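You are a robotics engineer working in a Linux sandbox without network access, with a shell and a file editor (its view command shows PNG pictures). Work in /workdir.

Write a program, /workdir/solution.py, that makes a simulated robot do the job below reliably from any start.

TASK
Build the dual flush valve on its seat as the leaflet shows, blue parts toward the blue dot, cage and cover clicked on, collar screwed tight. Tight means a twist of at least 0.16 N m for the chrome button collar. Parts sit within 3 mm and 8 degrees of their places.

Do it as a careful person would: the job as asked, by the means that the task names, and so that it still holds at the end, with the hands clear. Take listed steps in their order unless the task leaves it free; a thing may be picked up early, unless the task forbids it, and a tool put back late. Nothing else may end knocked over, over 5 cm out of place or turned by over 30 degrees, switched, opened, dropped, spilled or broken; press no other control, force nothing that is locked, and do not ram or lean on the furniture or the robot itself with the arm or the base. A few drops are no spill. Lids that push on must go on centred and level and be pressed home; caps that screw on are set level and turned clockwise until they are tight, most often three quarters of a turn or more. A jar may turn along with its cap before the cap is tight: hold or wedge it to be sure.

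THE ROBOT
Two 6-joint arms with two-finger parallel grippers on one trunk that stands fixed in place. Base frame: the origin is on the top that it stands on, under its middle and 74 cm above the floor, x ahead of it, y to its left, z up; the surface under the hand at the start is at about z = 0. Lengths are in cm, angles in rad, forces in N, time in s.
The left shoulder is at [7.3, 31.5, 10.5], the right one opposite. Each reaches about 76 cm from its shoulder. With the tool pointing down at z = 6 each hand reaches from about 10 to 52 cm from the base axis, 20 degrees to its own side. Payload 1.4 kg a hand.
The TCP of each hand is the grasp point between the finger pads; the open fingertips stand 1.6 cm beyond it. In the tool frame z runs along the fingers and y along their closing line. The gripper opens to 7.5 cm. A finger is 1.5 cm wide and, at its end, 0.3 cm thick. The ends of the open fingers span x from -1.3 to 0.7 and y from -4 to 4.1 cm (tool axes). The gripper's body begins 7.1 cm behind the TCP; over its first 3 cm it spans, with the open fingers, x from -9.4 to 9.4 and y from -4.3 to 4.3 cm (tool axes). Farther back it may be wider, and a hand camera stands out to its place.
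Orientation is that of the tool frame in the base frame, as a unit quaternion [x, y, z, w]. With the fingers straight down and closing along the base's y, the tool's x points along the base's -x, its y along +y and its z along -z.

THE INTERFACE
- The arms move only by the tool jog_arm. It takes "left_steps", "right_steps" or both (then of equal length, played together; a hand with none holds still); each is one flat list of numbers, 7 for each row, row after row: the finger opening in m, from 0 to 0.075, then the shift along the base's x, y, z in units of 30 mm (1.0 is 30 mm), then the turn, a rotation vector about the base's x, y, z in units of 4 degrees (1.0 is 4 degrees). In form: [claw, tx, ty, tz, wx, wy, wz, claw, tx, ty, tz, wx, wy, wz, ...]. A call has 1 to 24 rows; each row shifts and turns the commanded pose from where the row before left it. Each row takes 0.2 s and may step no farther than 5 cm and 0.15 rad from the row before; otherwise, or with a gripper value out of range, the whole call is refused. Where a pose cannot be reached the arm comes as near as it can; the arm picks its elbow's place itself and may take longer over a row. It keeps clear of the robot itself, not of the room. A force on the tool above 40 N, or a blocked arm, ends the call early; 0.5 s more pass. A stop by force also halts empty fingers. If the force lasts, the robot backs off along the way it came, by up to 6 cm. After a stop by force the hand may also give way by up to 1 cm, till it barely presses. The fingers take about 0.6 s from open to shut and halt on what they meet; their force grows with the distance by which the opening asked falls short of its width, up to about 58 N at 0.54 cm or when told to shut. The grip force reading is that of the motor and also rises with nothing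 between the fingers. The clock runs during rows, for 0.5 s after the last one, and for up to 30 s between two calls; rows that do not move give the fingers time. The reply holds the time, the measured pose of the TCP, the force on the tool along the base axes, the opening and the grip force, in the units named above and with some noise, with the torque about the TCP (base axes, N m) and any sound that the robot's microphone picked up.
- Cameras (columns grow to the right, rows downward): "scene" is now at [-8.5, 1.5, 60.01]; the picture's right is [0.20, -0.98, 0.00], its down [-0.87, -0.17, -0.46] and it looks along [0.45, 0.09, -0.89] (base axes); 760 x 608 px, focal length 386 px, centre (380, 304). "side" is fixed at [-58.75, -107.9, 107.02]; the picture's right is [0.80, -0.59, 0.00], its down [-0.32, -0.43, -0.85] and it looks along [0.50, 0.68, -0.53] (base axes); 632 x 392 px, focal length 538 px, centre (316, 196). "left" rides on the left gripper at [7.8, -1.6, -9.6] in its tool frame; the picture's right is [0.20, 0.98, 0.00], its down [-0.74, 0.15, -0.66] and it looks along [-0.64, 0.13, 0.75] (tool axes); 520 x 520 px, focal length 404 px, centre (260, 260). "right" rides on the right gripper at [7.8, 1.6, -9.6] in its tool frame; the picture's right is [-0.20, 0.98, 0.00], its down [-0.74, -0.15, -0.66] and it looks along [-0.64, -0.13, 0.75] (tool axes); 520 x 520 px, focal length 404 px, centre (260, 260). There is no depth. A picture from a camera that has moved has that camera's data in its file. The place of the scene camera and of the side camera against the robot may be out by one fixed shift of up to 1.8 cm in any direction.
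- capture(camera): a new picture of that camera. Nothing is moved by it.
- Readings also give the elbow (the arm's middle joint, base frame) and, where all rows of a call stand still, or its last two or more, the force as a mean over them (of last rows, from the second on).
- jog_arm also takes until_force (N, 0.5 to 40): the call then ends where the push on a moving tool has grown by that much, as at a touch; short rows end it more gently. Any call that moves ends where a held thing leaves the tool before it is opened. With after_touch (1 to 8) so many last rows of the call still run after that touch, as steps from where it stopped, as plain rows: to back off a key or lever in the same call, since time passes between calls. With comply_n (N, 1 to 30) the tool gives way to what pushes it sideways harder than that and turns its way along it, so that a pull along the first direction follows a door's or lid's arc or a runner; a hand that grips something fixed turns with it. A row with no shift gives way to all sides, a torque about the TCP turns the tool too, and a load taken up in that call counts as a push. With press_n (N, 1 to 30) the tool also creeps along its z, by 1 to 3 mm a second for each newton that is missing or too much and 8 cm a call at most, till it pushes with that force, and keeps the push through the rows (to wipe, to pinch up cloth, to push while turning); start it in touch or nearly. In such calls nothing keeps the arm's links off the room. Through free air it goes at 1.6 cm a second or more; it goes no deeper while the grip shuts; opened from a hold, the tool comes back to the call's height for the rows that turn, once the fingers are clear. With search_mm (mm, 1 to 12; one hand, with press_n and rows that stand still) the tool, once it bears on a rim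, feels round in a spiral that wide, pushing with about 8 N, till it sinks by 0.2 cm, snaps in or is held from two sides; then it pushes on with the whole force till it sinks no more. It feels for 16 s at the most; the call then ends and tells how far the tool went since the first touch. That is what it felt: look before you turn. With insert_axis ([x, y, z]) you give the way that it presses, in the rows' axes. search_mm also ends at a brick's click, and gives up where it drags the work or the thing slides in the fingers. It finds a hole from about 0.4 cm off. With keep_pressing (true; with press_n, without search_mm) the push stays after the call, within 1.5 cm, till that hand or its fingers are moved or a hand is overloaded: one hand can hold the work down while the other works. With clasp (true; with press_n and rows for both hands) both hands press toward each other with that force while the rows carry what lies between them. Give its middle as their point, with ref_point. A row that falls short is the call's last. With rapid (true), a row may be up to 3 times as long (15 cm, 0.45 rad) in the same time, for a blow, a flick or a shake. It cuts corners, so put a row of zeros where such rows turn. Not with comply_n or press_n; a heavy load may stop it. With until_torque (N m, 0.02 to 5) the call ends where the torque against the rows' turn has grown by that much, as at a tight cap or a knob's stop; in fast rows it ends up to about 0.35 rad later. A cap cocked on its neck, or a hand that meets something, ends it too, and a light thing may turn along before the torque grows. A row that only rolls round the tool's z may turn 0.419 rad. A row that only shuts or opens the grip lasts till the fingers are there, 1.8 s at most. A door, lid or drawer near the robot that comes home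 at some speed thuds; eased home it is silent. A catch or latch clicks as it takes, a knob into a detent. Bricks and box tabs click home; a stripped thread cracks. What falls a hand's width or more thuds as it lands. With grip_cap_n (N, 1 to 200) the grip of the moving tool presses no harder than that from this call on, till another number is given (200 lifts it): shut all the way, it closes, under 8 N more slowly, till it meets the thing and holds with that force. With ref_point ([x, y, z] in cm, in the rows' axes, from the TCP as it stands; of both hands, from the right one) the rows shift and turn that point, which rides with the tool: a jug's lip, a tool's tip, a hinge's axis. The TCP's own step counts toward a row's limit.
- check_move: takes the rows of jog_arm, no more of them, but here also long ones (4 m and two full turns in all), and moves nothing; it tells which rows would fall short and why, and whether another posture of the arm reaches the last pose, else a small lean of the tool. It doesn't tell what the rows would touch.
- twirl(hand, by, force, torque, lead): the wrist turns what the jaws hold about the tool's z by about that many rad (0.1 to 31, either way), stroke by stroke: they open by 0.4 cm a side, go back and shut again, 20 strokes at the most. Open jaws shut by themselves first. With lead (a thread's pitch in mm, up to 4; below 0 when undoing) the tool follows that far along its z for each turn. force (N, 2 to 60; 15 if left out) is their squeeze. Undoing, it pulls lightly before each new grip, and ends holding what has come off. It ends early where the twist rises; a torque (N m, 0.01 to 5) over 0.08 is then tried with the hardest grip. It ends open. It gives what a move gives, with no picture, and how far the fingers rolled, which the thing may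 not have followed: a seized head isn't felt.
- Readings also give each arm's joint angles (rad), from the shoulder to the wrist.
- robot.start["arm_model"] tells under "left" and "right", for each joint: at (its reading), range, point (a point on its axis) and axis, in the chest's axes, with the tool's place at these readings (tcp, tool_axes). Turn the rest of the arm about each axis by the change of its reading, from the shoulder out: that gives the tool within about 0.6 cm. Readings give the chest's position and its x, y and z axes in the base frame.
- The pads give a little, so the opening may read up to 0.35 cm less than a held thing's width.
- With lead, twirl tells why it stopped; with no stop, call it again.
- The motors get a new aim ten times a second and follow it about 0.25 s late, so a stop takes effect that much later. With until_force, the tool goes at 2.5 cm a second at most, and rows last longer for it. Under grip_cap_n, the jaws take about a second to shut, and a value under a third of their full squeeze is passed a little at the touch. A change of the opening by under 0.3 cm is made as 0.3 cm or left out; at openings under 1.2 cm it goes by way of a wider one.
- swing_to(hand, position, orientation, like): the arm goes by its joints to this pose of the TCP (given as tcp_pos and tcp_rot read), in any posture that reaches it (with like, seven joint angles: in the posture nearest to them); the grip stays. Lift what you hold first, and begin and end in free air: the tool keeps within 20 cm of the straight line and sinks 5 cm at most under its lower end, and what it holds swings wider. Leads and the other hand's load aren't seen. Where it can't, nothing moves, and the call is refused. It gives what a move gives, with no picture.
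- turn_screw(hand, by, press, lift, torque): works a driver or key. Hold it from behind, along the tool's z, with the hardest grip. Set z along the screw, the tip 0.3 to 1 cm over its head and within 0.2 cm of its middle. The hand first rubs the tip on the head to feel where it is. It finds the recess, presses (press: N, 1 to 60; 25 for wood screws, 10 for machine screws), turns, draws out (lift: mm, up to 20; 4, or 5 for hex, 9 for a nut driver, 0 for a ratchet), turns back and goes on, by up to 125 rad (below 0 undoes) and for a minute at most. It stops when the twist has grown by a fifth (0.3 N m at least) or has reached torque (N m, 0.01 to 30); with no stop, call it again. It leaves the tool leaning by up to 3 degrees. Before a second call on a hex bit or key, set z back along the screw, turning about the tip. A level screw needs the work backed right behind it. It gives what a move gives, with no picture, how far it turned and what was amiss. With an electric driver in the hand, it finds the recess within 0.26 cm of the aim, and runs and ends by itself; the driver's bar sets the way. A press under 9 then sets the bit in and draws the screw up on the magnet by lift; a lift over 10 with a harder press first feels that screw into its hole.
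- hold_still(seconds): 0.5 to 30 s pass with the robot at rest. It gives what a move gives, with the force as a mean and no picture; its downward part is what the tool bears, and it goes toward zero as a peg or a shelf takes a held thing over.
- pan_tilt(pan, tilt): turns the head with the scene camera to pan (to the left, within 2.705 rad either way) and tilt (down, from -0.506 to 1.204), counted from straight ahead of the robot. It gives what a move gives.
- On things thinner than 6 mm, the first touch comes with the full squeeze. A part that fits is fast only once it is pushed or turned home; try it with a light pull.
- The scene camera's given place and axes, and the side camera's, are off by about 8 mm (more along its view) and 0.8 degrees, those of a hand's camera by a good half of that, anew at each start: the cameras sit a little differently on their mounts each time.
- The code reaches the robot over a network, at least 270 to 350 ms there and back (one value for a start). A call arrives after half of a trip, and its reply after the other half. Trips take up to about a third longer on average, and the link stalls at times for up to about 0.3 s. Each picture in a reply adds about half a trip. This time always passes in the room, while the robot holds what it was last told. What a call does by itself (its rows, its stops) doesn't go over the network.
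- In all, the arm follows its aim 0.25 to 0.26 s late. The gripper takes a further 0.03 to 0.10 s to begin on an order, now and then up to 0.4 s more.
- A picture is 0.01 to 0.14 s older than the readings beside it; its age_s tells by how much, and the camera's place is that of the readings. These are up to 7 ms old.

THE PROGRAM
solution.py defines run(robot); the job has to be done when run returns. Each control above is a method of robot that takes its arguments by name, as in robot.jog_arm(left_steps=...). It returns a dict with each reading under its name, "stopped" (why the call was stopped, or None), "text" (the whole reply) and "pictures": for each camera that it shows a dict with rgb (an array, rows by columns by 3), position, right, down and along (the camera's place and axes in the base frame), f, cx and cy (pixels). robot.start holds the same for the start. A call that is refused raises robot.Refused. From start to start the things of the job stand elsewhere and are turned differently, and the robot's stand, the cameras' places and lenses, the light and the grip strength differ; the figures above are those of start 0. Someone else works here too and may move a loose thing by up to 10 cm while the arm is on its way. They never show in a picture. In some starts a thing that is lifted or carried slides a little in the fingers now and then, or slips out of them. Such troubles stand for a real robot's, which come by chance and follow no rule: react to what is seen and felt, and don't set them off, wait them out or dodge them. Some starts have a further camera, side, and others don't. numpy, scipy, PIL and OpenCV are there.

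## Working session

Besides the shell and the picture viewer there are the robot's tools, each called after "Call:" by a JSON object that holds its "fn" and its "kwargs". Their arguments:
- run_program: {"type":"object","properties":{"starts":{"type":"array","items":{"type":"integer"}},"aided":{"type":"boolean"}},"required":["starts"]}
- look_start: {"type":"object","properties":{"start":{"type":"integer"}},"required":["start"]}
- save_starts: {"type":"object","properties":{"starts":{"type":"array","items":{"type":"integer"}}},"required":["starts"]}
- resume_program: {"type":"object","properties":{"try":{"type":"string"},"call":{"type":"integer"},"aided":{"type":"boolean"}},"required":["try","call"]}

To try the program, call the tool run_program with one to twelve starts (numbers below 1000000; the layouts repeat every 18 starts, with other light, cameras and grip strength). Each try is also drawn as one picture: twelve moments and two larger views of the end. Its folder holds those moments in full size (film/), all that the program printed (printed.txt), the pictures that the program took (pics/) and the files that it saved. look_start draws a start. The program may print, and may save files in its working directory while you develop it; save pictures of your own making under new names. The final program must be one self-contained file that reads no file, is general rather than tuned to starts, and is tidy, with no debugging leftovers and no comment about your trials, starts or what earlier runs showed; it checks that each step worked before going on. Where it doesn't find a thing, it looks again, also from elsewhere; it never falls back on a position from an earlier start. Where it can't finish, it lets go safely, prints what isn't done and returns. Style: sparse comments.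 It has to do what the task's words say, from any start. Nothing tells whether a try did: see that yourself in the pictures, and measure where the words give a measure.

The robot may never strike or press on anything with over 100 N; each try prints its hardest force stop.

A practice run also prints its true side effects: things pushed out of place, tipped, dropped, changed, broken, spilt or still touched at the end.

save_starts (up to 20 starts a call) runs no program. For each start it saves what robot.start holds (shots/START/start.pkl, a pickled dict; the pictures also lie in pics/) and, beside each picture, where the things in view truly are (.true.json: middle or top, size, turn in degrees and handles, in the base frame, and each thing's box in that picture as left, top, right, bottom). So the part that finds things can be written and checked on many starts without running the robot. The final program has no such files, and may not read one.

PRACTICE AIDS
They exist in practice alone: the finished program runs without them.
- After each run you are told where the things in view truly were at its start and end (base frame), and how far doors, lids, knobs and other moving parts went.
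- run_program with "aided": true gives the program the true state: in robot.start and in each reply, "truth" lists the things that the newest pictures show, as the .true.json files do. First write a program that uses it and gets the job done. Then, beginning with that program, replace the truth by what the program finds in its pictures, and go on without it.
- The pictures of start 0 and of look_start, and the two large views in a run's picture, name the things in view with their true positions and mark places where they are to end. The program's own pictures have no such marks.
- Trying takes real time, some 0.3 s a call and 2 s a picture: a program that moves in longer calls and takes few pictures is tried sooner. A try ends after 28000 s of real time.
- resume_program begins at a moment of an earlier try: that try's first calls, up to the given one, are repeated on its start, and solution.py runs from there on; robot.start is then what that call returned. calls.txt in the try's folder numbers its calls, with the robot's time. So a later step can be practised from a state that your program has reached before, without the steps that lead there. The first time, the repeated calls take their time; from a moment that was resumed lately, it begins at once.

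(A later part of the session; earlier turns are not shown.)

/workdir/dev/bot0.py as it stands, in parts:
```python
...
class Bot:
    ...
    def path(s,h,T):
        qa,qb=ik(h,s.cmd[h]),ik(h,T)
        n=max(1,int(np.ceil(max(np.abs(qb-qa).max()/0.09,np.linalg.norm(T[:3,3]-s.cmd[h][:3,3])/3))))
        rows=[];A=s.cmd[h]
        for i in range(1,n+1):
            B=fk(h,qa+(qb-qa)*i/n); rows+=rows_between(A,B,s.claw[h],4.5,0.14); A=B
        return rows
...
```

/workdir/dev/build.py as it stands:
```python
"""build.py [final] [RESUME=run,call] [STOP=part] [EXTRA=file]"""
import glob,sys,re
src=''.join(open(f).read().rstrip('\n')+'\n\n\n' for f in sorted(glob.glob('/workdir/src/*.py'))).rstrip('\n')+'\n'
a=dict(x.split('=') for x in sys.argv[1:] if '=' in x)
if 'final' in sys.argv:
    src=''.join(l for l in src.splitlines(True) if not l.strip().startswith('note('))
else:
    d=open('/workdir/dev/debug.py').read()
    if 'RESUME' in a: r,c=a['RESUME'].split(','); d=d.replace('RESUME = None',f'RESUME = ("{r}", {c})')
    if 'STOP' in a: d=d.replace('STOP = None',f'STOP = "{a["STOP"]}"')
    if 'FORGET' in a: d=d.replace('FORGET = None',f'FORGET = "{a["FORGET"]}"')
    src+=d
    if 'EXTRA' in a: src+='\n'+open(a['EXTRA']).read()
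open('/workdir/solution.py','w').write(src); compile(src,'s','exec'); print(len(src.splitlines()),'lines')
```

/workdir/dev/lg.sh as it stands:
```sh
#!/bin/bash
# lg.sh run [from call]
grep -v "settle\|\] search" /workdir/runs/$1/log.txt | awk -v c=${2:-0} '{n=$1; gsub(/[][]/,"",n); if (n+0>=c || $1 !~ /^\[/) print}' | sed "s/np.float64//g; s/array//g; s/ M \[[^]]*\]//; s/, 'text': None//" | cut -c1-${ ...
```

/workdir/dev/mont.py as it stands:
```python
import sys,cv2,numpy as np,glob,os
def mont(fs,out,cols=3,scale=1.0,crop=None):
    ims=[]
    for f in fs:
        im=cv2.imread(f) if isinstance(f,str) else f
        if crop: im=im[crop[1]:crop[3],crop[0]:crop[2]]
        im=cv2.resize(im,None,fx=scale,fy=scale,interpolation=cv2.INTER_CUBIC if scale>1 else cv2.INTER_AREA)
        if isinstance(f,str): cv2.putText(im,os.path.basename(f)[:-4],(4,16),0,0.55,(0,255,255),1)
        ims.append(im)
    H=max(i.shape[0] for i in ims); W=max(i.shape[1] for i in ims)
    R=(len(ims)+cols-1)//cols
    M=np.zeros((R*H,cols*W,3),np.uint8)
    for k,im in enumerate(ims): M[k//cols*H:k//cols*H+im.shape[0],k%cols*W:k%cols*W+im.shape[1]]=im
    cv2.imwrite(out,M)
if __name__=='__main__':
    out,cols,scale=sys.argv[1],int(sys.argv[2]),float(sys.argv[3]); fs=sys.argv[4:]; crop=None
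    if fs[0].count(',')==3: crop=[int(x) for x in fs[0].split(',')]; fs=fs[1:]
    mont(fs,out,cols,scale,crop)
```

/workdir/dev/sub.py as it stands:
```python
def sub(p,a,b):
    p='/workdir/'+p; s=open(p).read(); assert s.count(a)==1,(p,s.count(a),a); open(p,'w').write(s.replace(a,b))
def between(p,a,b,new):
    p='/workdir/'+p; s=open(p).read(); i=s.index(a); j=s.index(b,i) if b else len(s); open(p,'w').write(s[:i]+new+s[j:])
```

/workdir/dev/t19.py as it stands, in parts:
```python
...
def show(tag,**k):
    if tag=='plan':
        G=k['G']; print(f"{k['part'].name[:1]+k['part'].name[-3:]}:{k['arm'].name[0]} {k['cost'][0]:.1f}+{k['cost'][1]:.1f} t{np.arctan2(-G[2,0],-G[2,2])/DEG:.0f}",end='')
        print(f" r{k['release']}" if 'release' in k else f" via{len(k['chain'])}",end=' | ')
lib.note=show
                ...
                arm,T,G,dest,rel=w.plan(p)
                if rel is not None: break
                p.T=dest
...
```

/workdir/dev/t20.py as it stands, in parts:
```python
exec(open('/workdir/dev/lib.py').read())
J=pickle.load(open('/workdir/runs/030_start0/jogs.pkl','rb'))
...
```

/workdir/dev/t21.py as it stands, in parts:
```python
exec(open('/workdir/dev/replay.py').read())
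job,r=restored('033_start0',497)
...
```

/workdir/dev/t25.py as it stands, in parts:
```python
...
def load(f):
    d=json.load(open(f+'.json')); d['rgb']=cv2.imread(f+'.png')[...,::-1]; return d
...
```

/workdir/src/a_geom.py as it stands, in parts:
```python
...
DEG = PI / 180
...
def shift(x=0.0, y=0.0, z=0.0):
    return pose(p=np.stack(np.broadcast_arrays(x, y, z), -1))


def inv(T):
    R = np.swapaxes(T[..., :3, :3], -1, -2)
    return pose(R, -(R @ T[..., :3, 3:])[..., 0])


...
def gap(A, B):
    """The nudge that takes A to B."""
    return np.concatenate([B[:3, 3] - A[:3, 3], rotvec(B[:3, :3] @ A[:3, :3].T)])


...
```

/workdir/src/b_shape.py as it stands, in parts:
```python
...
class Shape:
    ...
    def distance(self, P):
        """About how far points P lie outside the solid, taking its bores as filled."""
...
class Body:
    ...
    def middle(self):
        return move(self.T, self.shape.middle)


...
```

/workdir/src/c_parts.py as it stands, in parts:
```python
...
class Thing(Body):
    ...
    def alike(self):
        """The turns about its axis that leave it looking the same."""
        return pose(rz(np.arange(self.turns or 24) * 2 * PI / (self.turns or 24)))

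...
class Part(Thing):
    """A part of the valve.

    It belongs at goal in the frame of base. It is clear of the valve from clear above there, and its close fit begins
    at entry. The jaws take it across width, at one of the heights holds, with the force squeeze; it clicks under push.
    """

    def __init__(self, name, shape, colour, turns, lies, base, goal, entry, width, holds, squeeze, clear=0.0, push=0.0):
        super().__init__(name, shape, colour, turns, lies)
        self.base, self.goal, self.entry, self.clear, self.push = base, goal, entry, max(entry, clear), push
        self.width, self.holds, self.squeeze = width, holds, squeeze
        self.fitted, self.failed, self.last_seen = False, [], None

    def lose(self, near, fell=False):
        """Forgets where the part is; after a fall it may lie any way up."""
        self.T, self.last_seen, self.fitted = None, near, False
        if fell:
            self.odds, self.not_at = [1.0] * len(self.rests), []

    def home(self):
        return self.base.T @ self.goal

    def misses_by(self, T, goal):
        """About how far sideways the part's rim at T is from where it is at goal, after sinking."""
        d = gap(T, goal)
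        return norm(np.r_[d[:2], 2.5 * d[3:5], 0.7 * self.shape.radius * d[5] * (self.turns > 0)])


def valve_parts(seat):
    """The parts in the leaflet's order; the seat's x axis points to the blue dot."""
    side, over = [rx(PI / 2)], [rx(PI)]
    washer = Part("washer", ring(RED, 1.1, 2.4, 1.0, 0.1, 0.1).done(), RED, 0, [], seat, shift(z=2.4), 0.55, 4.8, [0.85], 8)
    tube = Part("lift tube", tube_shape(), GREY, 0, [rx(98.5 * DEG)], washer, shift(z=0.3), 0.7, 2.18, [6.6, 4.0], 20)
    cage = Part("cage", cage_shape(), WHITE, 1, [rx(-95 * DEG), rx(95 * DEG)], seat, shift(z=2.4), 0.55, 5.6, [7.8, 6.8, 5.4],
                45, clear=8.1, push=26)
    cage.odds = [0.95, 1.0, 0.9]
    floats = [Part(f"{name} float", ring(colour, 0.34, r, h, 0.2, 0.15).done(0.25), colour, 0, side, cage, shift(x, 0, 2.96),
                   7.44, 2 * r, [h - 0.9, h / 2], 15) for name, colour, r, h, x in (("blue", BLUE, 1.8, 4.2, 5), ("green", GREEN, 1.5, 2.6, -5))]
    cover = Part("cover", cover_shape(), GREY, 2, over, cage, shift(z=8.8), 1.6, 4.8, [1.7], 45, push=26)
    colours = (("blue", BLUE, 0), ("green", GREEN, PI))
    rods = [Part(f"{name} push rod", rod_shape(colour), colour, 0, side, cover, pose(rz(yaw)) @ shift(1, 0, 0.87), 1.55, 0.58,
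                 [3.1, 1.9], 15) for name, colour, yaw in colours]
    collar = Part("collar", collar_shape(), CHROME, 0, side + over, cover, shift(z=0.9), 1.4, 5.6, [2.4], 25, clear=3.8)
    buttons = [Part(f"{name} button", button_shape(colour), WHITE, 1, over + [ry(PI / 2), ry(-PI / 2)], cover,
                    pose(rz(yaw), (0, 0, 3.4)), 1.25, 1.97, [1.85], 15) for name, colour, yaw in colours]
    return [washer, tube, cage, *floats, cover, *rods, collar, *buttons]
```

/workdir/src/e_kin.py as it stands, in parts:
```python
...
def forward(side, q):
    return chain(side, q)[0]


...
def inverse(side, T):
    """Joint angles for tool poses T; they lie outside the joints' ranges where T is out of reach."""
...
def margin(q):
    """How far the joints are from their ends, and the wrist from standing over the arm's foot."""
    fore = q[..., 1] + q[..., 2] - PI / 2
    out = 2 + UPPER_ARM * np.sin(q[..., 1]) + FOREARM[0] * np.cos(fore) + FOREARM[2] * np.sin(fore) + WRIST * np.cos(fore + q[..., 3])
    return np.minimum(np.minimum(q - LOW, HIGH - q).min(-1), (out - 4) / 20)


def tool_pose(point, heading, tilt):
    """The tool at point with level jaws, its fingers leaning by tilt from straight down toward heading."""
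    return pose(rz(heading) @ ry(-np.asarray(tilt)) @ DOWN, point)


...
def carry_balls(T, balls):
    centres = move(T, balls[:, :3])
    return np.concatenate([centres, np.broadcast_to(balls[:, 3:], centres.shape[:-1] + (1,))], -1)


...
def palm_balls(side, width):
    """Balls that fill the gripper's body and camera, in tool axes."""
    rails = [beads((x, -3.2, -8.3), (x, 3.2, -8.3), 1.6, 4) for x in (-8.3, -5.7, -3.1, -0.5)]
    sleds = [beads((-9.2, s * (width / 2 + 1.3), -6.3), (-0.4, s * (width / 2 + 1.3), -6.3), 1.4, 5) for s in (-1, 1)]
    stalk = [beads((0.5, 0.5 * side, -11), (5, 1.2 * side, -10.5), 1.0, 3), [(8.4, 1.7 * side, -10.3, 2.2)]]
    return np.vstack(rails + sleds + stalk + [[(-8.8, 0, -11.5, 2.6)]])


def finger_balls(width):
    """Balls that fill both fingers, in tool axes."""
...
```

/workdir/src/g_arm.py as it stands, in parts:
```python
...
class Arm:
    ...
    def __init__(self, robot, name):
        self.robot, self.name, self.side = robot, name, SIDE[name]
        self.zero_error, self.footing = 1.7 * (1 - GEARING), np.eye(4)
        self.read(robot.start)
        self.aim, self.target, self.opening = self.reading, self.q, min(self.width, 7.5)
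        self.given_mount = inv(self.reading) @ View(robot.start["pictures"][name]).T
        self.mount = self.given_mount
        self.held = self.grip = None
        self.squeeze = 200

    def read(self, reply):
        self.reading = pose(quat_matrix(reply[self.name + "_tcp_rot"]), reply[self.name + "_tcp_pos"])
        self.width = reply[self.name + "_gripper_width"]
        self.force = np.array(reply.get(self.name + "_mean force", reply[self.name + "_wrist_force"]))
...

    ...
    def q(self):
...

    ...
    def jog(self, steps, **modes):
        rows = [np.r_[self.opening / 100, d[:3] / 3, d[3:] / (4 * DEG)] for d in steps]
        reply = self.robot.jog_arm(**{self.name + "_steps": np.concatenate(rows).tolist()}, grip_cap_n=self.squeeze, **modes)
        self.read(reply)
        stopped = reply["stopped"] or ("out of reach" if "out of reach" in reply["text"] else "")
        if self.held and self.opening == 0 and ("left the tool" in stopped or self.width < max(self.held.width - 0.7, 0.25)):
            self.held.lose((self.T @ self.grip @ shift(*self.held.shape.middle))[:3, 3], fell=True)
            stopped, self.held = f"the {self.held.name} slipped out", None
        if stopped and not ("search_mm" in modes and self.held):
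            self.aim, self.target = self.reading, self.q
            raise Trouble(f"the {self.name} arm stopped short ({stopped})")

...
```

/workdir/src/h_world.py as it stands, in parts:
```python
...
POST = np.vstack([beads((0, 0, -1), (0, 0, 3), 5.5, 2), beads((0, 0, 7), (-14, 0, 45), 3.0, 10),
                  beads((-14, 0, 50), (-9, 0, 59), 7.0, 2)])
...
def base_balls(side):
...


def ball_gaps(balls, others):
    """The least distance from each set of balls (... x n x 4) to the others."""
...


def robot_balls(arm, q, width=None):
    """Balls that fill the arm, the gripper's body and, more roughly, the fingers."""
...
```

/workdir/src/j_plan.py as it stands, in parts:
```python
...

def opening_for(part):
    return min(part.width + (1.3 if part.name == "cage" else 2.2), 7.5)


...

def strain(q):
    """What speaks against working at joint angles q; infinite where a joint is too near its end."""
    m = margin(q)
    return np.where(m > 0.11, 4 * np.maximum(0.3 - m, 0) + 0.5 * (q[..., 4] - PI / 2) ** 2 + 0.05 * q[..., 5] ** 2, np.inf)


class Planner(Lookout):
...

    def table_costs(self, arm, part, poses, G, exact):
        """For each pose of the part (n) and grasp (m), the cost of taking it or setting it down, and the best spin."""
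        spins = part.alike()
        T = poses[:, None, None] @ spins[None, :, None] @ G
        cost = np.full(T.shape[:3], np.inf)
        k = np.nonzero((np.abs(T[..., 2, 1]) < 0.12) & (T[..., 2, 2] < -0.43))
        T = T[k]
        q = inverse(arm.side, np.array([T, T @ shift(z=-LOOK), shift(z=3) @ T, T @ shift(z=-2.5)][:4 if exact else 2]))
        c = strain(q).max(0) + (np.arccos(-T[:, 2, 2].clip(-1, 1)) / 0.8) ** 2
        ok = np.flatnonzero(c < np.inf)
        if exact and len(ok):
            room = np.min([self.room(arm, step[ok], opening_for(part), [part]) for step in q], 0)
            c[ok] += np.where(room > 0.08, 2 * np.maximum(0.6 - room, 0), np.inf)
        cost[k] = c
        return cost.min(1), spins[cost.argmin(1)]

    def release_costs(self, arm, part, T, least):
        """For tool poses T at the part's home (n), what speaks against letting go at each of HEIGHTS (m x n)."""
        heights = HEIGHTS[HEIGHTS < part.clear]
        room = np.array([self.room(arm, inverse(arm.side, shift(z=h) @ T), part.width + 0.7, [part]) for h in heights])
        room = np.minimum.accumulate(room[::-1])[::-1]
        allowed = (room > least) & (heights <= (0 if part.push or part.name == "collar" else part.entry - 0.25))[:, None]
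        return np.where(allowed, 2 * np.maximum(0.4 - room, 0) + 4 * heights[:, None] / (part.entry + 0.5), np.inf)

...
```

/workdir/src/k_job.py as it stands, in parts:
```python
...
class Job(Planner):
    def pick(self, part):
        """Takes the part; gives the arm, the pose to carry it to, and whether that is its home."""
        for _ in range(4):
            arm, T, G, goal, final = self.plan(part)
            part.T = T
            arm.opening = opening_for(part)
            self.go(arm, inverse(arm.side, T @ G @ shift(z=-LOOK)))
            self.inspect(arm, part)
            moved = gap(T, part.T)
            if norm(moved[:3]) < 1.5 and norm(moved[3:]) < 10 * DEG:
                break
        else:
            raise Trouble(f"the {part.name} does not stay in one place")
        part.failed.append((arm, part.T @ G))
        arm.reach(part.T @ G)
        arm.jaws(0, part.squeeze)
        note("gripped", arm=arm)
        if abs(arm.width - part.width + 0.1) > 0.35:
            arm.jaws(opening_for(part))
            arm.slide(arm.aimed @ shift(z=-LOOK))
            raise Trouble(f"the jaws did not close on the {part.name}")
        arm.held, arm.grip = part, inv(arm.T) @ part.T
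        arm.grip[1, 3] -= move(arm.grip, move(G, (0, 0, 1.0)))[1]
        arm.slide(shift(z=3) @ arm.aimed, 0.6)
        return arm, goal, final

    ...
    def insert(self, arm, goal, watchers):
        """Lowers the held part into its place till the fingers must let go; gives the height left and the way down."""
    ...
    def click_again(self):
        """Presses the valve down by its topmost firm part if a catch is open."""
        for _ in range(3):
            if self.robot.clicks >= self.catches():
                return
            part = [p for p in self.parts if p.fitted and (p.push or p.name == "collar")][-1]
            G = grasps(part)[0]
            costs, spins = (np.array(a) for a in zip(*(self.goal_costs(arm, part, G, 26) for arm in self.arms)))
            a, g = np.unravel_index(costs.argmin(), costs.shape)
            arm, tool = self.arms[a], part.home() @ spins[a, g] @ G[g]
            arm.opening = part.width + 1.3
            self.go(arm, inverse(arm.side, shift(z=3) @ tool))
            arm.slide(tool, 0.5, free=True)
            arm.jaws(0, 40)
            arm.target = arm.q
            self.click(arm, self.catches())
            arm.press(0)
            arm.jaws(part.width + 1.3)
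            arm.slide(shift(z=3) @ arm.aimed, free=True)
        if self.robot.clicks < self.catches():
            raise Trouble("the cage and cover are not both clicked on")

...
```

```bash
cd /workdir && cat > /tmp/e.py <<'EOF'
import sys; sys.path.insert(0,'/workdir/dev')
from sub import *
sub('src/c_parts.py','''at entry. The jaws take it across width, at one of the heights holds, with the force squeeze; it clicks under push.''','''at entry. The jaws take it where it is this far across (None: all of it), at one of the heights holds and with the
    force squeeze; it clicks under push.''')
sub('src/c_parts.py','goal, entry, width, holds','goal, entry, across, holds')
sub('src/c_parts.py','self.width, self.holds, self.squeeze = width, holds, squeeze','self.across, self.holds, self.squeeze = across, holds, squeeze')
sub('src/c_parts.py','1.25, 1.97, [1.85], 15)','1.25, None, [1.85], 15)')
sub('src/c_parts.py','''    def lose(self''','''    def widths(self, G):
        """How wide the part is between the jaws, for tool poses G in its frame."""
        if self.across:
            return np.full(G.shape[:-2], self.across)
        return np.where(np.abs(G[..., 0, 1]) > 0.7, *np.ptp(self.shape.points[:, :2], axis=0))

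    def lose(self''')
between('src/j_plan.py','def opening_for(','def strain(','''def opening_for(width):
    return np.minimum(width + 2.2, 7.3)


@lru_cache(maxsize=None)
def grasps(part):
    """Tool poses in the part's frame, what speaks against each, and in which of its rests each can be taken."""
    headings = [0] if part.turns == 0 else range(0, 360, 15 if part.across else 90)
    tilts = np.r_[-175:-30:10, -30:40:5, 45:185:10] * DEG
    heading, tilt, hold, depth = (g.ravel() for g in np.meshgrid(np.array(headings) * DEG, tilts, part.holds, (0.4, 1.0)))
    by_corners = (part.across is None) & (np.abs(np.cos(heading)) > 0.7)
    G = tool_pose(np.c_[np.where(by_corners, 0.25, part.shape.middle[0]), 0 * hold, hold], heading, tilt)
    G = G @ shift(-0.05 - 0.3 * np.sin(2 * tilt) * (depth < 0.5), 0, depth - 1.72)
    cost = 0.4 * (depth < 0.5) + 0.25 * np.array([part.holds.index(h) for h in hold]) + 1.5 * by_corners
    usable = np.zeros((len(part.rests), len(G)), bool)
    for width in np.unique(part.widths(G)):
        k = np.flatnonzero(part.widths(G) == width)
        for opening, back in ((width + 0.7, 0), (opening_for(width), 1), (opening_for(width), 2.5)):
            balls = carry_balls(G[k] @ shift(z=-back), np.vstack([finger_balls(opening), palm_balls(1, opening)]))
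            room = part.shape.distance(balls[..., :3].reshape(-1, 3)).reshape(len(k), -1) - balls[..., 3]
            k = k[room.min(1) > 0.05]
        hand = np.vstack([finger_balls(width + 0.7), palm_balls(1, width), palm_balls(-1, width)])
        for i, rest in enumerate(part.rests):
            for spin in part.alike()[::6] if part.turns == 0 else [np.eye(4)]:
                T = rest @ spin @ G[k]
                balls = carry_balls(T, hand)
                usable[i, k] |= (np.abs(T[:, 2, 1]) < 0.05) & (T[:, 2, 2] < -0.45) & ((balls[..., 2] - balls[..., 3]).min(1) > 0.1)
    k = usable.any(0)
    return G[k], cost[k], usable[:, k]


''')
sub('src/j_plan.py','''    def table_costs(''','''    def rooms(self, arm, part, q, openings):
        """The room around the arm, but for the part, at joint angles q (m x n x 6) with jaws this wide open (n)."""
        room = np.zeros(q.shape[:2])
        for opening in np.unique(openings):
            room[:, openings == opening] = [self.room(arm, step[openings == opening], opening, [part]) for step in q]
        return room

    def table_costs(''')
sub('src/j_plan.py','room = np.min([self.room(arm, step[ok], opening_for(part), [part]) for step in q], 0)','room = self.rooms(arm, part, q[:, ok], opening_for(part.widths(G[k[2][ok]]))).min(0)')
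sub('src/j_plan.py','''        room = np.array([self.room(arm, inverse(arm.side, shift(z=h) @ T), part.width + 0.7, [part]) for h in heights])''',
'''        room = self.rooms(arm, part, inverse(arm.side, shift(z=heights)[:, None] @ T), part.widths(inv(part.home()) @ T) + 0.7)''')
sub('src/k_job.py','''            arm.opening = opening_for(part)
            self.go''','''            arm.span = float(part.widths(G))
            arm.opening = opening_for(arm.span)
            self.go''')
s=open('/workdir/src/k_job.py').read()
s=s.replace('opening_for(part)','opening_for(arm.span)').replace('part.width + 1.3','part.across + 1.3').replace('part.width','arm.span')
open('/workdir/src/k_job.py','w').write(s)
sub('src/g_arm.py','self.held.width - 0.7','self.span - 0.7')
sub('src/g_arm.py','self.squeeze = 200\n','self.span, self.squeeze = 0.0, 200\n')
sub('dev/t19.py','if rel is not None: break','if rel: break')
sub('dev/t19.py','''print(f" r{k['release']}" if 'release' in k else f" via{len(k['chain'])}",end=' | ')''','''print("" if 'chain' not in k else f" via{len(k['chain'])}",end=' | ')''')
EOF
python3 /tmp/e.py; cd dev; (python3 t19.py 0 1 2 3 4 5 6 7 8 > /tmp/p1.txt 2>&1 &  python3 t19.py 9 10 11 12 13 14 15 16 17 > /tmp/p2.txt 2>&1; wait); cat /tmp/p1.txt /tmp/p2.txt | cut -c1-420
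```

```text
0 [26. 17.] [16, 128, 1922, 136, 136, 384, 68, 68, 78, 164, 164]
wher:l 0.7+1.1 t-0 | lube:l 0.0+0.0 t10 | cage:l 1.2+7.4 t-45 via1 | cage:l 0.6+0.5 t20 | boat:l 0.2+1.2 t20 | goat:l 0.2+0.1 t15 | cver:l 0.6+0.2 t15 | brod:l 0.2+0.3 t20 | grod:l 0.2+0.4 t20 | clar:l 0.8+2.7 t35 | bton:l 0.0+6.7 t-5 via1 | bton:l 0.6+1.1 t20 | gton:r 2.4+3.1 t35 | 10s
1 [34. -8.] wher:l 1.0+1.2 t15 | lube:r 0.1+0.0 t10 | cage:r 0.2+14.1 t115 via2 | cage:l 1.0+7.8 t-55 via1 | cage:r 0.2+0.4 t20 | boat:r 0.2+0.5 t20 | goat:r 0.3+0.7 t20 | cver:r 0.5+0.3 t15 | brod:r 0.2+0.3 t20 | grod:r 0.2+0.4 t20 | clar:r 0.3+2.0 t25 | bton:l 2.0+3.0 t45 | gton:r 2.3+1.7 t30 | 12s
2 [34. -3.] wher:r 0.8+1.1 t5 | lube:l 0.1+0.2 t15 | cage:r 0.0+14.3 t95 via2 | cage:r 1.2+7.9 t55 via1 | cage:r 0.4+0.5 t25 | boat:l 0.3+0.7 t25 | goat:r 0.2+0.6 t20 | cver:l 0.6+0.5 t20 | brod:r 0.2+0.5 t20 | grod:r 0.2+0.6 t20 | clar:r 0.3+2.2 t25 | bton:r 0.9+1.6 t30 | gton:r 0.6+8.8 t-10 via1 | gton:r 2.2+1.5 t25 | 12s
3 [32. -9.] wher:r 1.1+1.4 t20 | lube:l 0.2+0.2 t20 | cage:r 1.1+7.8 t-55 via1 | cage:r 0.6+0.3 t20 | boat:r 0.2+0.3 t20 | goat:r 0.2+0.7 t20 | cver:l 0.7+0.5 t25 | brod:r 0.2+0.2 t20 | grod:r 0.2+0.3 t20 | clar:r 0.2+2.1 t20 | bton:r 0.6+1.3 t20 | gton:r 2.3+1.4 t25 | 9s
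4 [28.  8.] wher:l 0.8+1.1 t5 | lube:l 0.0+0.0 t10 | cage:l 0.9+7.8 t-55 via1 | cage:l 0.4+0.4 t20 | boat:l 0.1+0.7 t15 | goat:l 0.1+0.2 t15 | cver:l 0.6+0.2 t15 | brod:l 0.2+0.2 t20 | grod:l 0.2+0.2 t20 | clar:r 0.5+2.5 t30 | TROUBLE no grasp brings the blue button to its place | gton:r 0.0+8.7 t-0 via1 | gton:r 2.3+1.3 t30 | 12s
5 [29.  5.] wher:r 0.9+1.1 t10 | lube:l 0.0+0.0 t10 | cage:r 0.0+13.5 t95 via2 | cage:l 1.2+7.2 t-45 via1 | cage:l 0.2+0.6 t20 | boat:l 0.1+0.6 t15 | goat:l 0.3+0.3 t15 | cver:l 0.6+0.3 t15 | brod:l 0.2+0.2 t20 | grod:r 0.4+0.5 t25 | clar:l 0.2+2.1 t20 | bton:l 0.9+1.4 t25 | gton:l 2.5+1.3 t20 | 12s
6 [35. 23.] wher:l 0.7+1.1 t-0 | lube:l 0.5+0.0 t10 | cage:r 1.0+7.9 t-55 via1 | cage:l 0.3+0.5 t25 | boat:l 0.1+1.2 t15 | goat:l 0.1+0.5 t15 | cver:l 0.5+0.1 t15 | brod:l 0.2+0.2 t20 | grod:l 0.2+0.2 t20 | clar:l 0.2+2.0 t20 | bton:l 0.0+6.7 t-0 via1 | bton:l 0.7+0.8 t20 | TROUBLE no grasp brings the green button to its place | 9s
7 [33.  1.] wher:l 0.8+1.1 t5 | lube:r 0.1+0.1 t15 | cage:r 0.0+13.7 t-95 via2 | cage:r 0.8+7.9 t-55 via1 | cage:r 0.4+0.5 t25 | boat:l 0.2+0.7 t20 | goat:r 0.2+0.6 t20 | cver:l 0.6+0.2 t20 | brod:r 0.3+0.5 t25 | grod:r 0.3+0.5 t25 | clar:r 0.3+2.5 t25 | bton:l 0.9+1.6 t30 | gton:r 0.0+8.9 t-0 via1 | gton:r 2.3+1.5 t30 | 10s
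8 [35. 12.] wher:l 0.7+1.1 t-0 | lube:l 0.0+0.0 t10 | cage:r 2.1+7.0 t-45 via1 | cage:l 0.2+0.3 t20 | boat:l 0.3+0.8 t25 | goat:l 0.1+0.4 t15 | cver:l 0.6+0.3 t15 | brod:l 0.2+0.2 t20 | grod:l 0.2+0.3 t20 | clar:r 0.6+4.3 t35 | bton:l 0.0+7.0 t5 via1 | bton:l 0.8+1.1 t20 | gton:r 1.8+10.2 t30 via1 | gton:l 2.5+1.9 t30 | 9s
9 [34. -7.] [16, 128, 1922, 136, 136, 384, 68, 68, 78, 164, 164]
wher:r 0.8+1.1 t5 | lube:r 0.1+0.1 t15 | cage:r 0.3+13.7 t-95 via2 | cage:r 1.3+7.3 t-45 via1 | cage:r 0.6+0.4 t20 | boat:r 0.2+0.5 t20 | goat:r 0.3+0.7 t20 | cver:l 0.8+0.5 t25 | brod:r 0.2+0.3 t20 | grod:r 0.2+0.4 t20 | clar:r 0.4+2.0 t25 | bton:l 2.8+1.3 t35 | gton:r 0.3+9.2 t15 via1 | gton:r 2.4+1.6 t30 | 12s
10 [33.  1.] wher:l 0.8+1.1 t5 | lube:l 0.2+0.1 t15 | cage:l 0.1+13.9 t-95 via2 | cage:l 1.0+8.0 t-55 via1 | cage:l 0.4+0.5 t25 | boat:l 0.2+0.7 t20 | goat:r 0.2+0.6 t20 | cver:l 0.6+0.2 t20 | brod:r 0.3+0.5 t25 | grod:r 0.3+0.5 t25 | clar:l 0.3+2.2 t25 | bton:l 0.9+1.6 t25 | gton:r 0.1+8.8 t5 via1 | gton:l 2.2+1.5 t25 | 12s
11 [ 34. -30.] wher:r 0.7+1.1 t-0 | lube:r 0.1+0.1 t15 | cage:r 0.1+13.4 t105 via2 | cage:l 1.2+7.0 t-45 via1 | cage:r 0.2+0.3 t20 | boat:r 0.2+1.0 t20 | goat:r 0.0+0.7 t10 | cver:r 0.6+0.1 t15 | brod:r 0.2+0.2 t20 | grod:r 0.2+0.2 t20 | clar:r 0.4+2.0 t20 | bton:r 0.6+0.8 t20 | TROUBLE no grasp brings the green button to its place | 11s
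12 [34.  2.] wher:l 0.8+1.1 t5 | lube:l 0.1+0.1 t15 | cage:r 0.1+14.0 t105 via2 | cage:l 1.2+7.4 t-45 via1 | cage:l 0.4+0.5 t25 | boat:l 0.2+0.7 t20 | goat:r 0.4+0.6 t25 | cver:l 0.6+0.2 t20 | brod:r 0.3+0.5 t25 | grod:r 0.3+0.6 t25 | clar:l 0.3+2.2 t25 | bton:l 0.8+1.6 t25 | gton:l 2.4+1.5 t30 | 11s
13 [34.  2.] wher:l 0.8+1.1 t5 | lube:l 0.1+0.1 t15 | cage:r 0.3+13.7 t-85 via2 | cage:r 1.2+7.4 t-45 via1 | cage:r 0.5+0.5 t25 | boat:l 0.2+0.7 t20 | goat:r 0.2+0.6 t20 | cver:l 0.7+0.2 t20 | brod:r 0.3+0.5 t25 | grod:r 0.3+0.6 t25 | clar:r 0.3+2.5 t25 | bton:l 1.5+1.6 t25 | gton:r 2.3+9.8 t35 via1 | gton:l 2.6+1.5 t30 | 11s
14 [33. 12.] wher:l 0.9+1.1 t10 | lube:l 0.1+0.0 t10 | cage:l 0.8+7.8 t-55 via1 | cage:l 0.3+0.5 t20 | boat:l 0.1+0.9 t15 | goat:r 0.4+0.7 t25 | cver:l 0.5+0.2 t15 | brod:l 0.2+0.2 t20 | grod:l 0.2+0.3 t20 | clar:l 0.2+2.0 t20 | bton:l 1.9+3.3 t-20 | gton:l 2.2+2.6 t25 | 9s
15 [28.  7.] wher:l 0.9+1.1 t10 | lube:l 0.3+0.0 t10 | cage:r 0.1+13.7 t-85 via2 | cage:r 1.2+7.5 t-45 via1 | cage:r 0.4+0.7 t25 | boat:l 0.1+0.7 t15 | goat:l 0.1+0.2 t15 | cver:l 0.7+0.2 t15 | brod:l 0.2+0.2 t20 | grod:l 0.2+0.2 t20 | clar:r 0.4+2.5 t30 | bton:l 0.7+1.3 t20 | gton:l 0.8+8.5 t-0 via1 | gton:l 2.1+1.3 t20 | 12s
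16 [34. -6.] wher:r 1.0+1.2 t15 | lube:r 0.2+0.2 t20 | cage:r 1.7+7.9 t55 via1 | cage:r 0.3+0.6 t20 | boat:r 0.2+0.5 t20 | goat:r 0.2+0.7 t20 | cver:l 0.7+0.5 t25 | brod:r 0.2+0.3 t20 | grod:r 0.2+0.4 t20 | clar:r 0.3+2.0 t25 | bton:l 0.9+3.3 t35 | gton:r 0.1+9.2 t15 via1 | gton:r 2.4+1.7 t30 | 9s
17 [32. 21.] wher:l 1.0+1.3 t-5 | lube:l 0.0+0.0 t10 | cage:l 1.5+7.5 t-45 via1 | cage:l 0.3+0.8 t20 | boat:l 0.3+1.1 t10 | goat:l 0.1+0.3 t15 | cver:l 0.6+0.2 t15 | brod:l 0.2+0.2 t20 | grod:l 0.2+0.2 t20 | clar:l 0.2+2.1 t20 | bton:l 0.0+6.8 t-0 via1 | bton:l 0.7+0.9 t20 | TROUBLE no grasp brings the green button to its place | 9s
```

```bash
cd /workdir && python3 dev/build.py RESUME=033_start0,497 FORGET=button
```

```text
2147 lines
```

Call:
{"fn": "resume_program", "kwargs": {"try": "033_start0", "call": 497}}

```text
start 0: the program ran to its end; ended at 1192 s after 8 calls; force stops 0; side effects: none; picture: runs/035_start0/film.png
truly, at the start (base frame, cm): red valve washer middle [21.2, 47.9, 0.5], turned -165.0 degrees; grey lift tube middle [39.7, 27.7, 3.9], turned 123.0 degrees; blue float middle [15.9, 6.0, 2.1], turned -40.0 degrees; green float middle [14.7, 19.5, 1.3], turned 11.0 degrees; blue push rod middle [22.3, -4.6, 2.5], turned -90.0 degrees; blue dotted button middle [20.5, 39.5, 1.1], turned 121.0 degrees; green push rod middle [22.3, -8.8, 2.5], turned -90.0 degrees; green dotted button middle [31.3, -0.9, 1.1], turned 161.0 degrees; valve cage middle [47.7, -20.1, 3.1], turned -129.0 degrees; grey valve cover middle [38.1, 49.5, 1.2], turned -151.0 degrees; chrome button collar middle [3.4, 10.0, 1.7], turned 144.0 degrees
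truly, at the end (base frame, cm): red valve washer middle [28.3, 16.7, 2.9], turned 122.0 degrees; grey lift tube middle [28.3, 16.7, 6.7], turned 94.0 degrees; blue float middle [28.3, 21.8, 7.5], turned -51.0 degrees; green float middle [28.3, 11.8, 6.7], turned -61.0 degrees; blue push rod middle [28.3, 17.8, 14.0], turned -76.0 degrees; blue dotted button middle [20.5, 39.5, 1.1], turned 121.0 degrees; green push rod middle [28.3, 15.8, 14.0], turned -75.0 degrees; green dotted button middle [31.3, -0.9, 1.1], turned 161.0 degrees; valve cage middle [28.3, 16.8, 7.6], turned -90.0 degrees; grey valve cover middle [28.3, 16.8, 12.4], turned 90.0 degrees; chrome button collar middle [28.3, 16.8, 13.8], turned -125.0 degrees; white water spreader middle [27.8, -77.9, 0.5], turned -90.0 degrees
AttributeError: 'Arm' object has no attribute 'spans'. Did you mean: 'span'?
```

```bash
cd /workdir && dev/lg.sh 035_start0 | head -90
```

```text
[497] ===== blue button 0s
[505] plan blue button left cost 0.0+6.7 tilt -5 tcp z 2.56 at [21.08 39.37  0.  ]  [(([15., 11.]), (1.0))]
[505] Traceback (most recent call last):
  File "solution.py", line 2138, in run
    real_run(Spy(robot))
  File "solution.py", line 1992, in run
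    job.build(part)
  File "solution.py", line 1972, in build
    arm, goal, final = self.pick(part)
  File "solution.py", line 1756, in pick
    arm.span = float(arm.spans(G))
AttributeError: 'Arm' object has no attribute 'spans'. Did you mean: 'span'?
[505] end 10s
```

```bash
cd /workdir && sed -i 's/arm.spans(G)/part.widths(G)/' src/k_job.py && python3 dev/build.py RESUME=033_start0,497 FORGET=button
```

```text
2147 lines
```

Call:
{"fn": "resume_program", "kwargs": {"try": "033_start0", "call": 497}}

```text
start 0: the program ran to its end; ended at 1267 s after 54 calls; force stops 0; side effects: none; picture: runs/036_start0/film.png
truly, at the start (base frame, cm): red valve washer middle [21.2, 47.9, 0.5], turned -165.0 degrees; grey lift tube middle [39.7, 27.7, 3.9], turned 123.0 degrees; blue float middle [15.9, 6.0, 2.1], turned -40.0 degrees; green float middle [14.7, 19.5, 1.3], turned 11.0 degrees; blue push rod middle [22.3, -4.6, 2.5], turned -90.0 degrees; blue dotted button middle [20.5, 39.5, 1.1], turned 121.0 degrees; green push rod middle [22.3, -8.8, 2.5], turned -90.0 degrees; green dotted button middle [31.3, -0.9, 1.1], turned 161.0 degrees; valve cage middle [47.7, -20.1, 3.1], turned -129.0 degrees; grey valve cover middle [38.1, 49.5, 1.2], turned -151.0 degrees; chrome button collar middle [3.4, 10.0, 1.7], turned 144.0 degrees
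truly, at the end (base frame, cm): red valve washer middle [28.3, 16.7, 2.9], turned 122.0 degrees; grey lift tube middle [28.3, 16.7, 6.7], turned 94.0 degrees; blue float middle [28.3, 21.8, 7.5], turned -51.0 degrees; green float middle [28.3, 11.8, 6.7], turned -61.0 degrees; blue push rod middle [28.3, 17.8, 14.0], turned -76.0 degrees; blue dotted button middle [14.4, 38.3, 1.1], turned 119.0 degrees; green push rod middle [28.3, 15.8, 14.0], turned -75.0 degrees; green dotted button middle [31.3, -0.9, 1.1], turned 161.0 degrees; valve cage middle [28.3, 16.8, 7.6], turned -90.0 degrees; grey valve cover middle [28.3, 16.8, 12.4], turned 90.0 degrees; chrome button collar middle [28.3, 16.8, 13.8], turned -125.0 degrees
Trying again: the left arm stopped short (out of reach)
Trying again: the left arm stopped short (out of reach)
Trying again: the left arm stopped short (out of reach)
Trying again: the left arm stopped short (out of reach)
Trying again: the left arm stopped short (out of reach)
Trying again: the left arm stopped short (out of reach)
Trying again: the left arm stopped short (out of reach)
Trying again: the left arm stopped short (out of reach)
Stopped: gave up on the blue button. Not done: blue button, green button.
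```

```bash
cd /workdir && dev/lg.sh 036_start0 | head -90
```

```text
[497] ===== blue button 0s
[505] plan blue button left cost 0.0+6.7 tilt -5 tcp z 2.56 at [21.08 39.35  0.  ]  [(([15., 11.]), (1.0))]
[507] inspect blue button score 0.41 edges 0.77 61 moved [-64.5 -11.5 1.2mm 0.2 0.3 -1.5deg] z 0.12
[507] plan blue button left cost 3.0+7.0 tilt -20 tcp z 3.14 at [14.63 38.2   0.12]  [(([23., 47.]), (1.0))]
[509] inspect blue button score 0.54 edges 0.86 90 moved [-0.2 -2.8 2.0mm 0.1 -0.1 -0.1deg] z 0.32
[510]    REPLY None ["left hand out of reach, approached as far as the arm can: row 3 (row 3: the arm would meet the robot's body; short by 0.4 cm and 0.0 rad)"]
[510] trouble {'what': 'the left arm stopped short (out of reach)'}
[513] plan blue button left cost 5.2+7.5 tilt -35 tcp z 3.06 at [14.61 37.92  0.32]  [(([23., 47.]), (1.0))]
[515] inspect blue button score 0.58 edges 0.80 89 moved [-0.3 0.7 0.2mm -0.0 -0.0 -0.0deg] z 0.34
[516]    REPLY None ["left hand out of reach, approached as far as the arm can: row 3 (row 3: the arm would meet the robot's body; short by 1.2 cm and 0.017 rad)"]
[516] trouble {'what': 'the left arm stopped short (out of reach)'}
[518] plan blue button left cost 7.9+7.0 tilt -20 tcp z 2.51 at [14.59 38.    0.34]  [(([23., 47.]), (1.0))]
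[520] inspect blue button score 0.55 edges 0.86 91 moved [0.2 -1.2 -0.6mm 0.1 0.1 -0.3deg] z 0.28
[521]    REPLY None ["left hand out of reach, approached as far as the arm can: row 2 (row 2: the arm would meet the robot's body; short by 0.4 cm and 0.0 rad)"]
[521] trouble {'what': 'the left arm stopped short (out of reach)'}
[524] plan blue button left cost 10.1+7.5 tilt -35 tcp z 3.06 at [14.6  37.88  0.28]  [(([23., 47.]), (1.0))]
[526] inspect blue button score 0.57 edges 0.81 85 moved [0.1 1.0 0.6mm -0.3 0.0 0.2deg] z 0.34
[527]    REPLY None ["left hand out of reach, approached as far as the arm can: row 3 (row 3: the arm would meet the robot's body; short by 1.1 cm and 0.017 rad)"]
[527] trouble {'what': 'the left arm stopped short (out of reach)'}
[529] plan blue button left cost 12.8+7.0 tilt -20 tcp z 2.51 at [14.61 37.97  0.34]  [(([23., 47.]), (1.0))]
[531] inspect blue button score 0.55 edges 0.86 91 moved [0.3 -0.7 -0.4mm 0.2 -0.0 -0.1deg] z 0.29
[532]    REPLY None ["left hand out of reach, approached as far as the arm can: row 3 (row 3: the arm would meet the robot's body; short by 1.1 cm and 0.0 rad)"]
[532] trouble {'what': 'the left arm stopped short (out of reach)'}
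[535] plan blue button left cost 15.0+7.5 tilt -35 tcp z 3.06 at [14.64 37.9   0.29]  [(([23., 47.]), (1.0))]
[537] inspect blue button score 0.56 edges 0.81 84 moved [-0.6 1.2 0.4mm -0.1 0.0 0.2deg] z 0.34
[538]    REPLY None ["left hand out of reach, approached as far as the arm can: row 3 (row 3: the arm would meet the robot's body; short by 0.9 cm and 0.017 rad)"]
[538] trouble {'what': 'the left arm stopped short (out of reach)'}
[540] plan blue button left cost 17.7+7.0 tilt -20 tcp z 2.51 at [14.58 38.02  0.34]  [(([23., 47.]), (1.0))]
[542] inspect blue button score 0.53 edges 0.85 91 moved [0.2 -1.4 -0.4mm 0.2 -0.0 -0.3deg] z 0.30
[543]    REPLY None ["left hand out of reach, approached as far as the arm can: row 3 (row 3: the arm would meet the robot's body; short by 1.4 cm and 0.017 rad)"]
[543] trouble {'what': 'the left arm stopped short (out of reach)'}
[546] plan blue button left cost 19.9+7.5 tilt -35 tcp z 3.06 at [14.6  37.88  0.3 ]  [(([23., 47.]), (1.0))]
[548] inspect blue button score 0.58 edges 0.81 86 moved [-0.0 1.1 0.5mm -0.1 0.0 0.4deg] z 0.35
[549]    REPLY None ["left hand out of reach, approached as far as the arm can: row 2 (row 2: the arm would meet the robot's body; short by 0.6 cm and 0.0 rad)"]
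[549] trouble {'what': 'the left arm stopped short (out of reach)'}
[551] end 41s
```

```bash
cd /workdir && cat > /tmp/x1.py <<'EOF'
def real_run(robot):
    job = Job(robot)
    arm = job.arms[0]
    rng = np.random.default_rng(1)
    out = []
    while len(out) < 900:
        if rng.random() < 0.7:
            r, a = rng.uniform(7, 22), rng.uniform(-130, 130) * DEG
            p = np.array([6 + r * np.cos(a), 30 + r * np.sin(a), rng.uniform(1.5, 9)])
        else:
            p = np.array([rng.uniform(-2, 16), rng.uniform(-8, 16), rng.uniform(1.5, 9)]); a = np.arctan2(p[1] - 30, p[0] - 6)
        T = tool_pose(p, a + rng.uniform(-2.2, 2.2), rng.uniform(-55, 55) * DEG)
        q = inverse(arm.side, T)
        if margin(q) < 0.08:
            continue
        bulk = robot_balls(arm, q, 7.5)
        d = min(ball_gaps(bulk[14:], base_balls(arm.side)), ball_gaps(bulk, POST))
        if not -2 < d < 6:
            continue
        q0 = inverse(arm.side, arm.reading)
        mid = np.r_[q[0], 0.1, 1.4, 1.3, q[4:]]
        path = np.vstack([np.linspace(q0, mid, 5)[1:], np.linspace(mid, q, 7)[1:]])
        poses = [arm.reading] + list(forward(arm.side, path))
        rows = [np.r_[0.075, gap(A, B)[:3] / 3, gap(A, B)[3:] / (4 * DEG)] for A, B in zip(poses, poses[1:])]
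        try:
            text = robot.check_move(left_steps=np.concatenate(rows).tolist())["text"]
        except Exception as e:
            text = "REFUSED " + str(e)
        out.append((q, text))
    pickle.dump(out, open("probe.pkl", "wb"))
EOF
python3 dev/build.py EXTRA=/tmp/x1.py
```

```text
2178 lines
```

Call:
{"fn": "run_program", "kwargs": {"starts": [0]}}

```text
start 0: the program ran to its end; ended at 314 s after 900 calls; force stops 0; side effects: none; picture: runs/037_start0/film.png
truly, at the start (base frame, cm): red valve washer middle [21.2, 47.9, 0.5], turned -165.0 degrees; grey lift tube middle [39.7, 27.7, 3.9], turned 123.0 degrees; blue float middle [15.9, 6.0, 2.1], turned -40.0 degrees; green float middle [14.7, 19.5, 1.3], turned 11.0 degrees; blue push rod middle [22.3, -4.6, 2.5], turned -90.0 degrees; blue dotted button middle [20.5, 39.5, 1.1], turned 121.0 degrees; green push rod middle [22.3, -8.8, 2.5], turned -90.0 degrees; green dotted button middle [31.3, -0.9, 1.1], turned 161.0 degrees; valve cage middle [47.7, -20.1, 3.1], turned -129.0 degrees; grey valve cover middle [38.1, 49.5, 1.2], turned -151.0 degrees; chrome button collar middle [3.4, 10.0, 1.7], turned 144.0 degrees
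truly, at the end (base frame, cm): red valve washer middle [21.2, 47.9, 0.5], turned -165.0 degrees; grey lift tube middle [39.7, 27.7, 3.9], turned 123.0 degrees; blue float middle [15.9, 6.0, 2.1], turned -40.0 degrees; green float middle [14.7, 19.5, 1.3], turned 11.0 degrees; blue push rod middle [22.3, -4.6, 2.5], turned -90.0 degrees; blue dotted button middle [20.5, 39.5, 1.1], turned 121.0 degrees; green push rod middle [22.3, -8.8, 2.5], turned -90.0 degrees; green dotted button middle [31.3, -0.9, 1.1], turned 161.0 degrees; valve cage middle [47.7, -20.1, 3.1], turned -129.0 degrees; grey valve cover middle [38.1, 49.5, 1.2], turned -151.0 degrees; chrome button collar middle [3.4, 10.0, 1.7], turned 144.0 degrees
```

```bash
cd /workdir && cat > dev/t22.py <<'EOF'
exec(open('/workdir/dev/lib.py').read())
import re,collections
P=pickle.load(open('/workdir/runs/037_start0/probe.pkl','rb'))
print(collections.Counter(re.sub(r'[\d.]+','#',t)[:150] for q,t in P).most_common(8))
class A: side=-1; width=7.5
bad=np.array(['row 10' in t and "body" in t or "10 (row" in t for q,t in P]); anyb=np.array(['body' in t for q,t in P])
print(bad.sum(),anyb.sum())
print([t for q,t in P if 'body' in t][:3])
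EOF
python3 dev/t22.py | cut -c1-1800
```

```text
[('every row is in reach', 394), ("left hand would fall short: row # (row #: the arm would meet the robot's body; short by # cm and # rad; no clear posture reaches the last pose from he", 262), ("left hand would fall short: row #, #, #, #, #, #, # (row #: the arm would meet the robot's body; short by # cm and # rad; no clear posture reaches the", 68), ("left hand would fall short: row #, #, #, #, #, #, # (row #: the arm would meet the robot's body; short by # cm and # rad; another posture of the arm r", 67), ("left hand would fall short: row #, # (row #: the arm would meet the robot's body; short by # cm and # rad; no clear posture reaches the last pose from", 33), ("left hand would fall short: row #, #, #, #, #, #, #, # (row #: the arm would meet the robot's body; short by # cm and # rad; another posture of the ar", 10), ("left hand would fall short: row #, #, #, #, #, # (row #: the arm would meet the robot's body; short by # cm and # rad; no clear posture reaches the la", 9), ("left hand would fall short: row #, #, #, # (row #: the arm would meet the robot's body; short by # cm and # rad; no clear posture reaches the last pos", 8)]
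503 506
["left hand would fall short: row 10 (row 10: the arm would meet the robot's body; short by 1.8 cm and 0.0 rad; no clear posture reaches the last pose from here; it does with the tool turned by [-0.209, 0.105, -0.122] rad about the base axes)", "left hand would fall short: row 10 (row 10: the arm would meet the robot's body; short by 4.4 cm and 0.052 rad; no clear posture reaches the last pose from here)", "left hand would fall short: row 10 (row 10: the arm would meet the robot's body; short by 2.1 cm and 0.035 rad; no clear posture reaches the last pose from here; it does with the tool turned by [-0.035, 0.524, 0.087] rad about the base axes)"]
```

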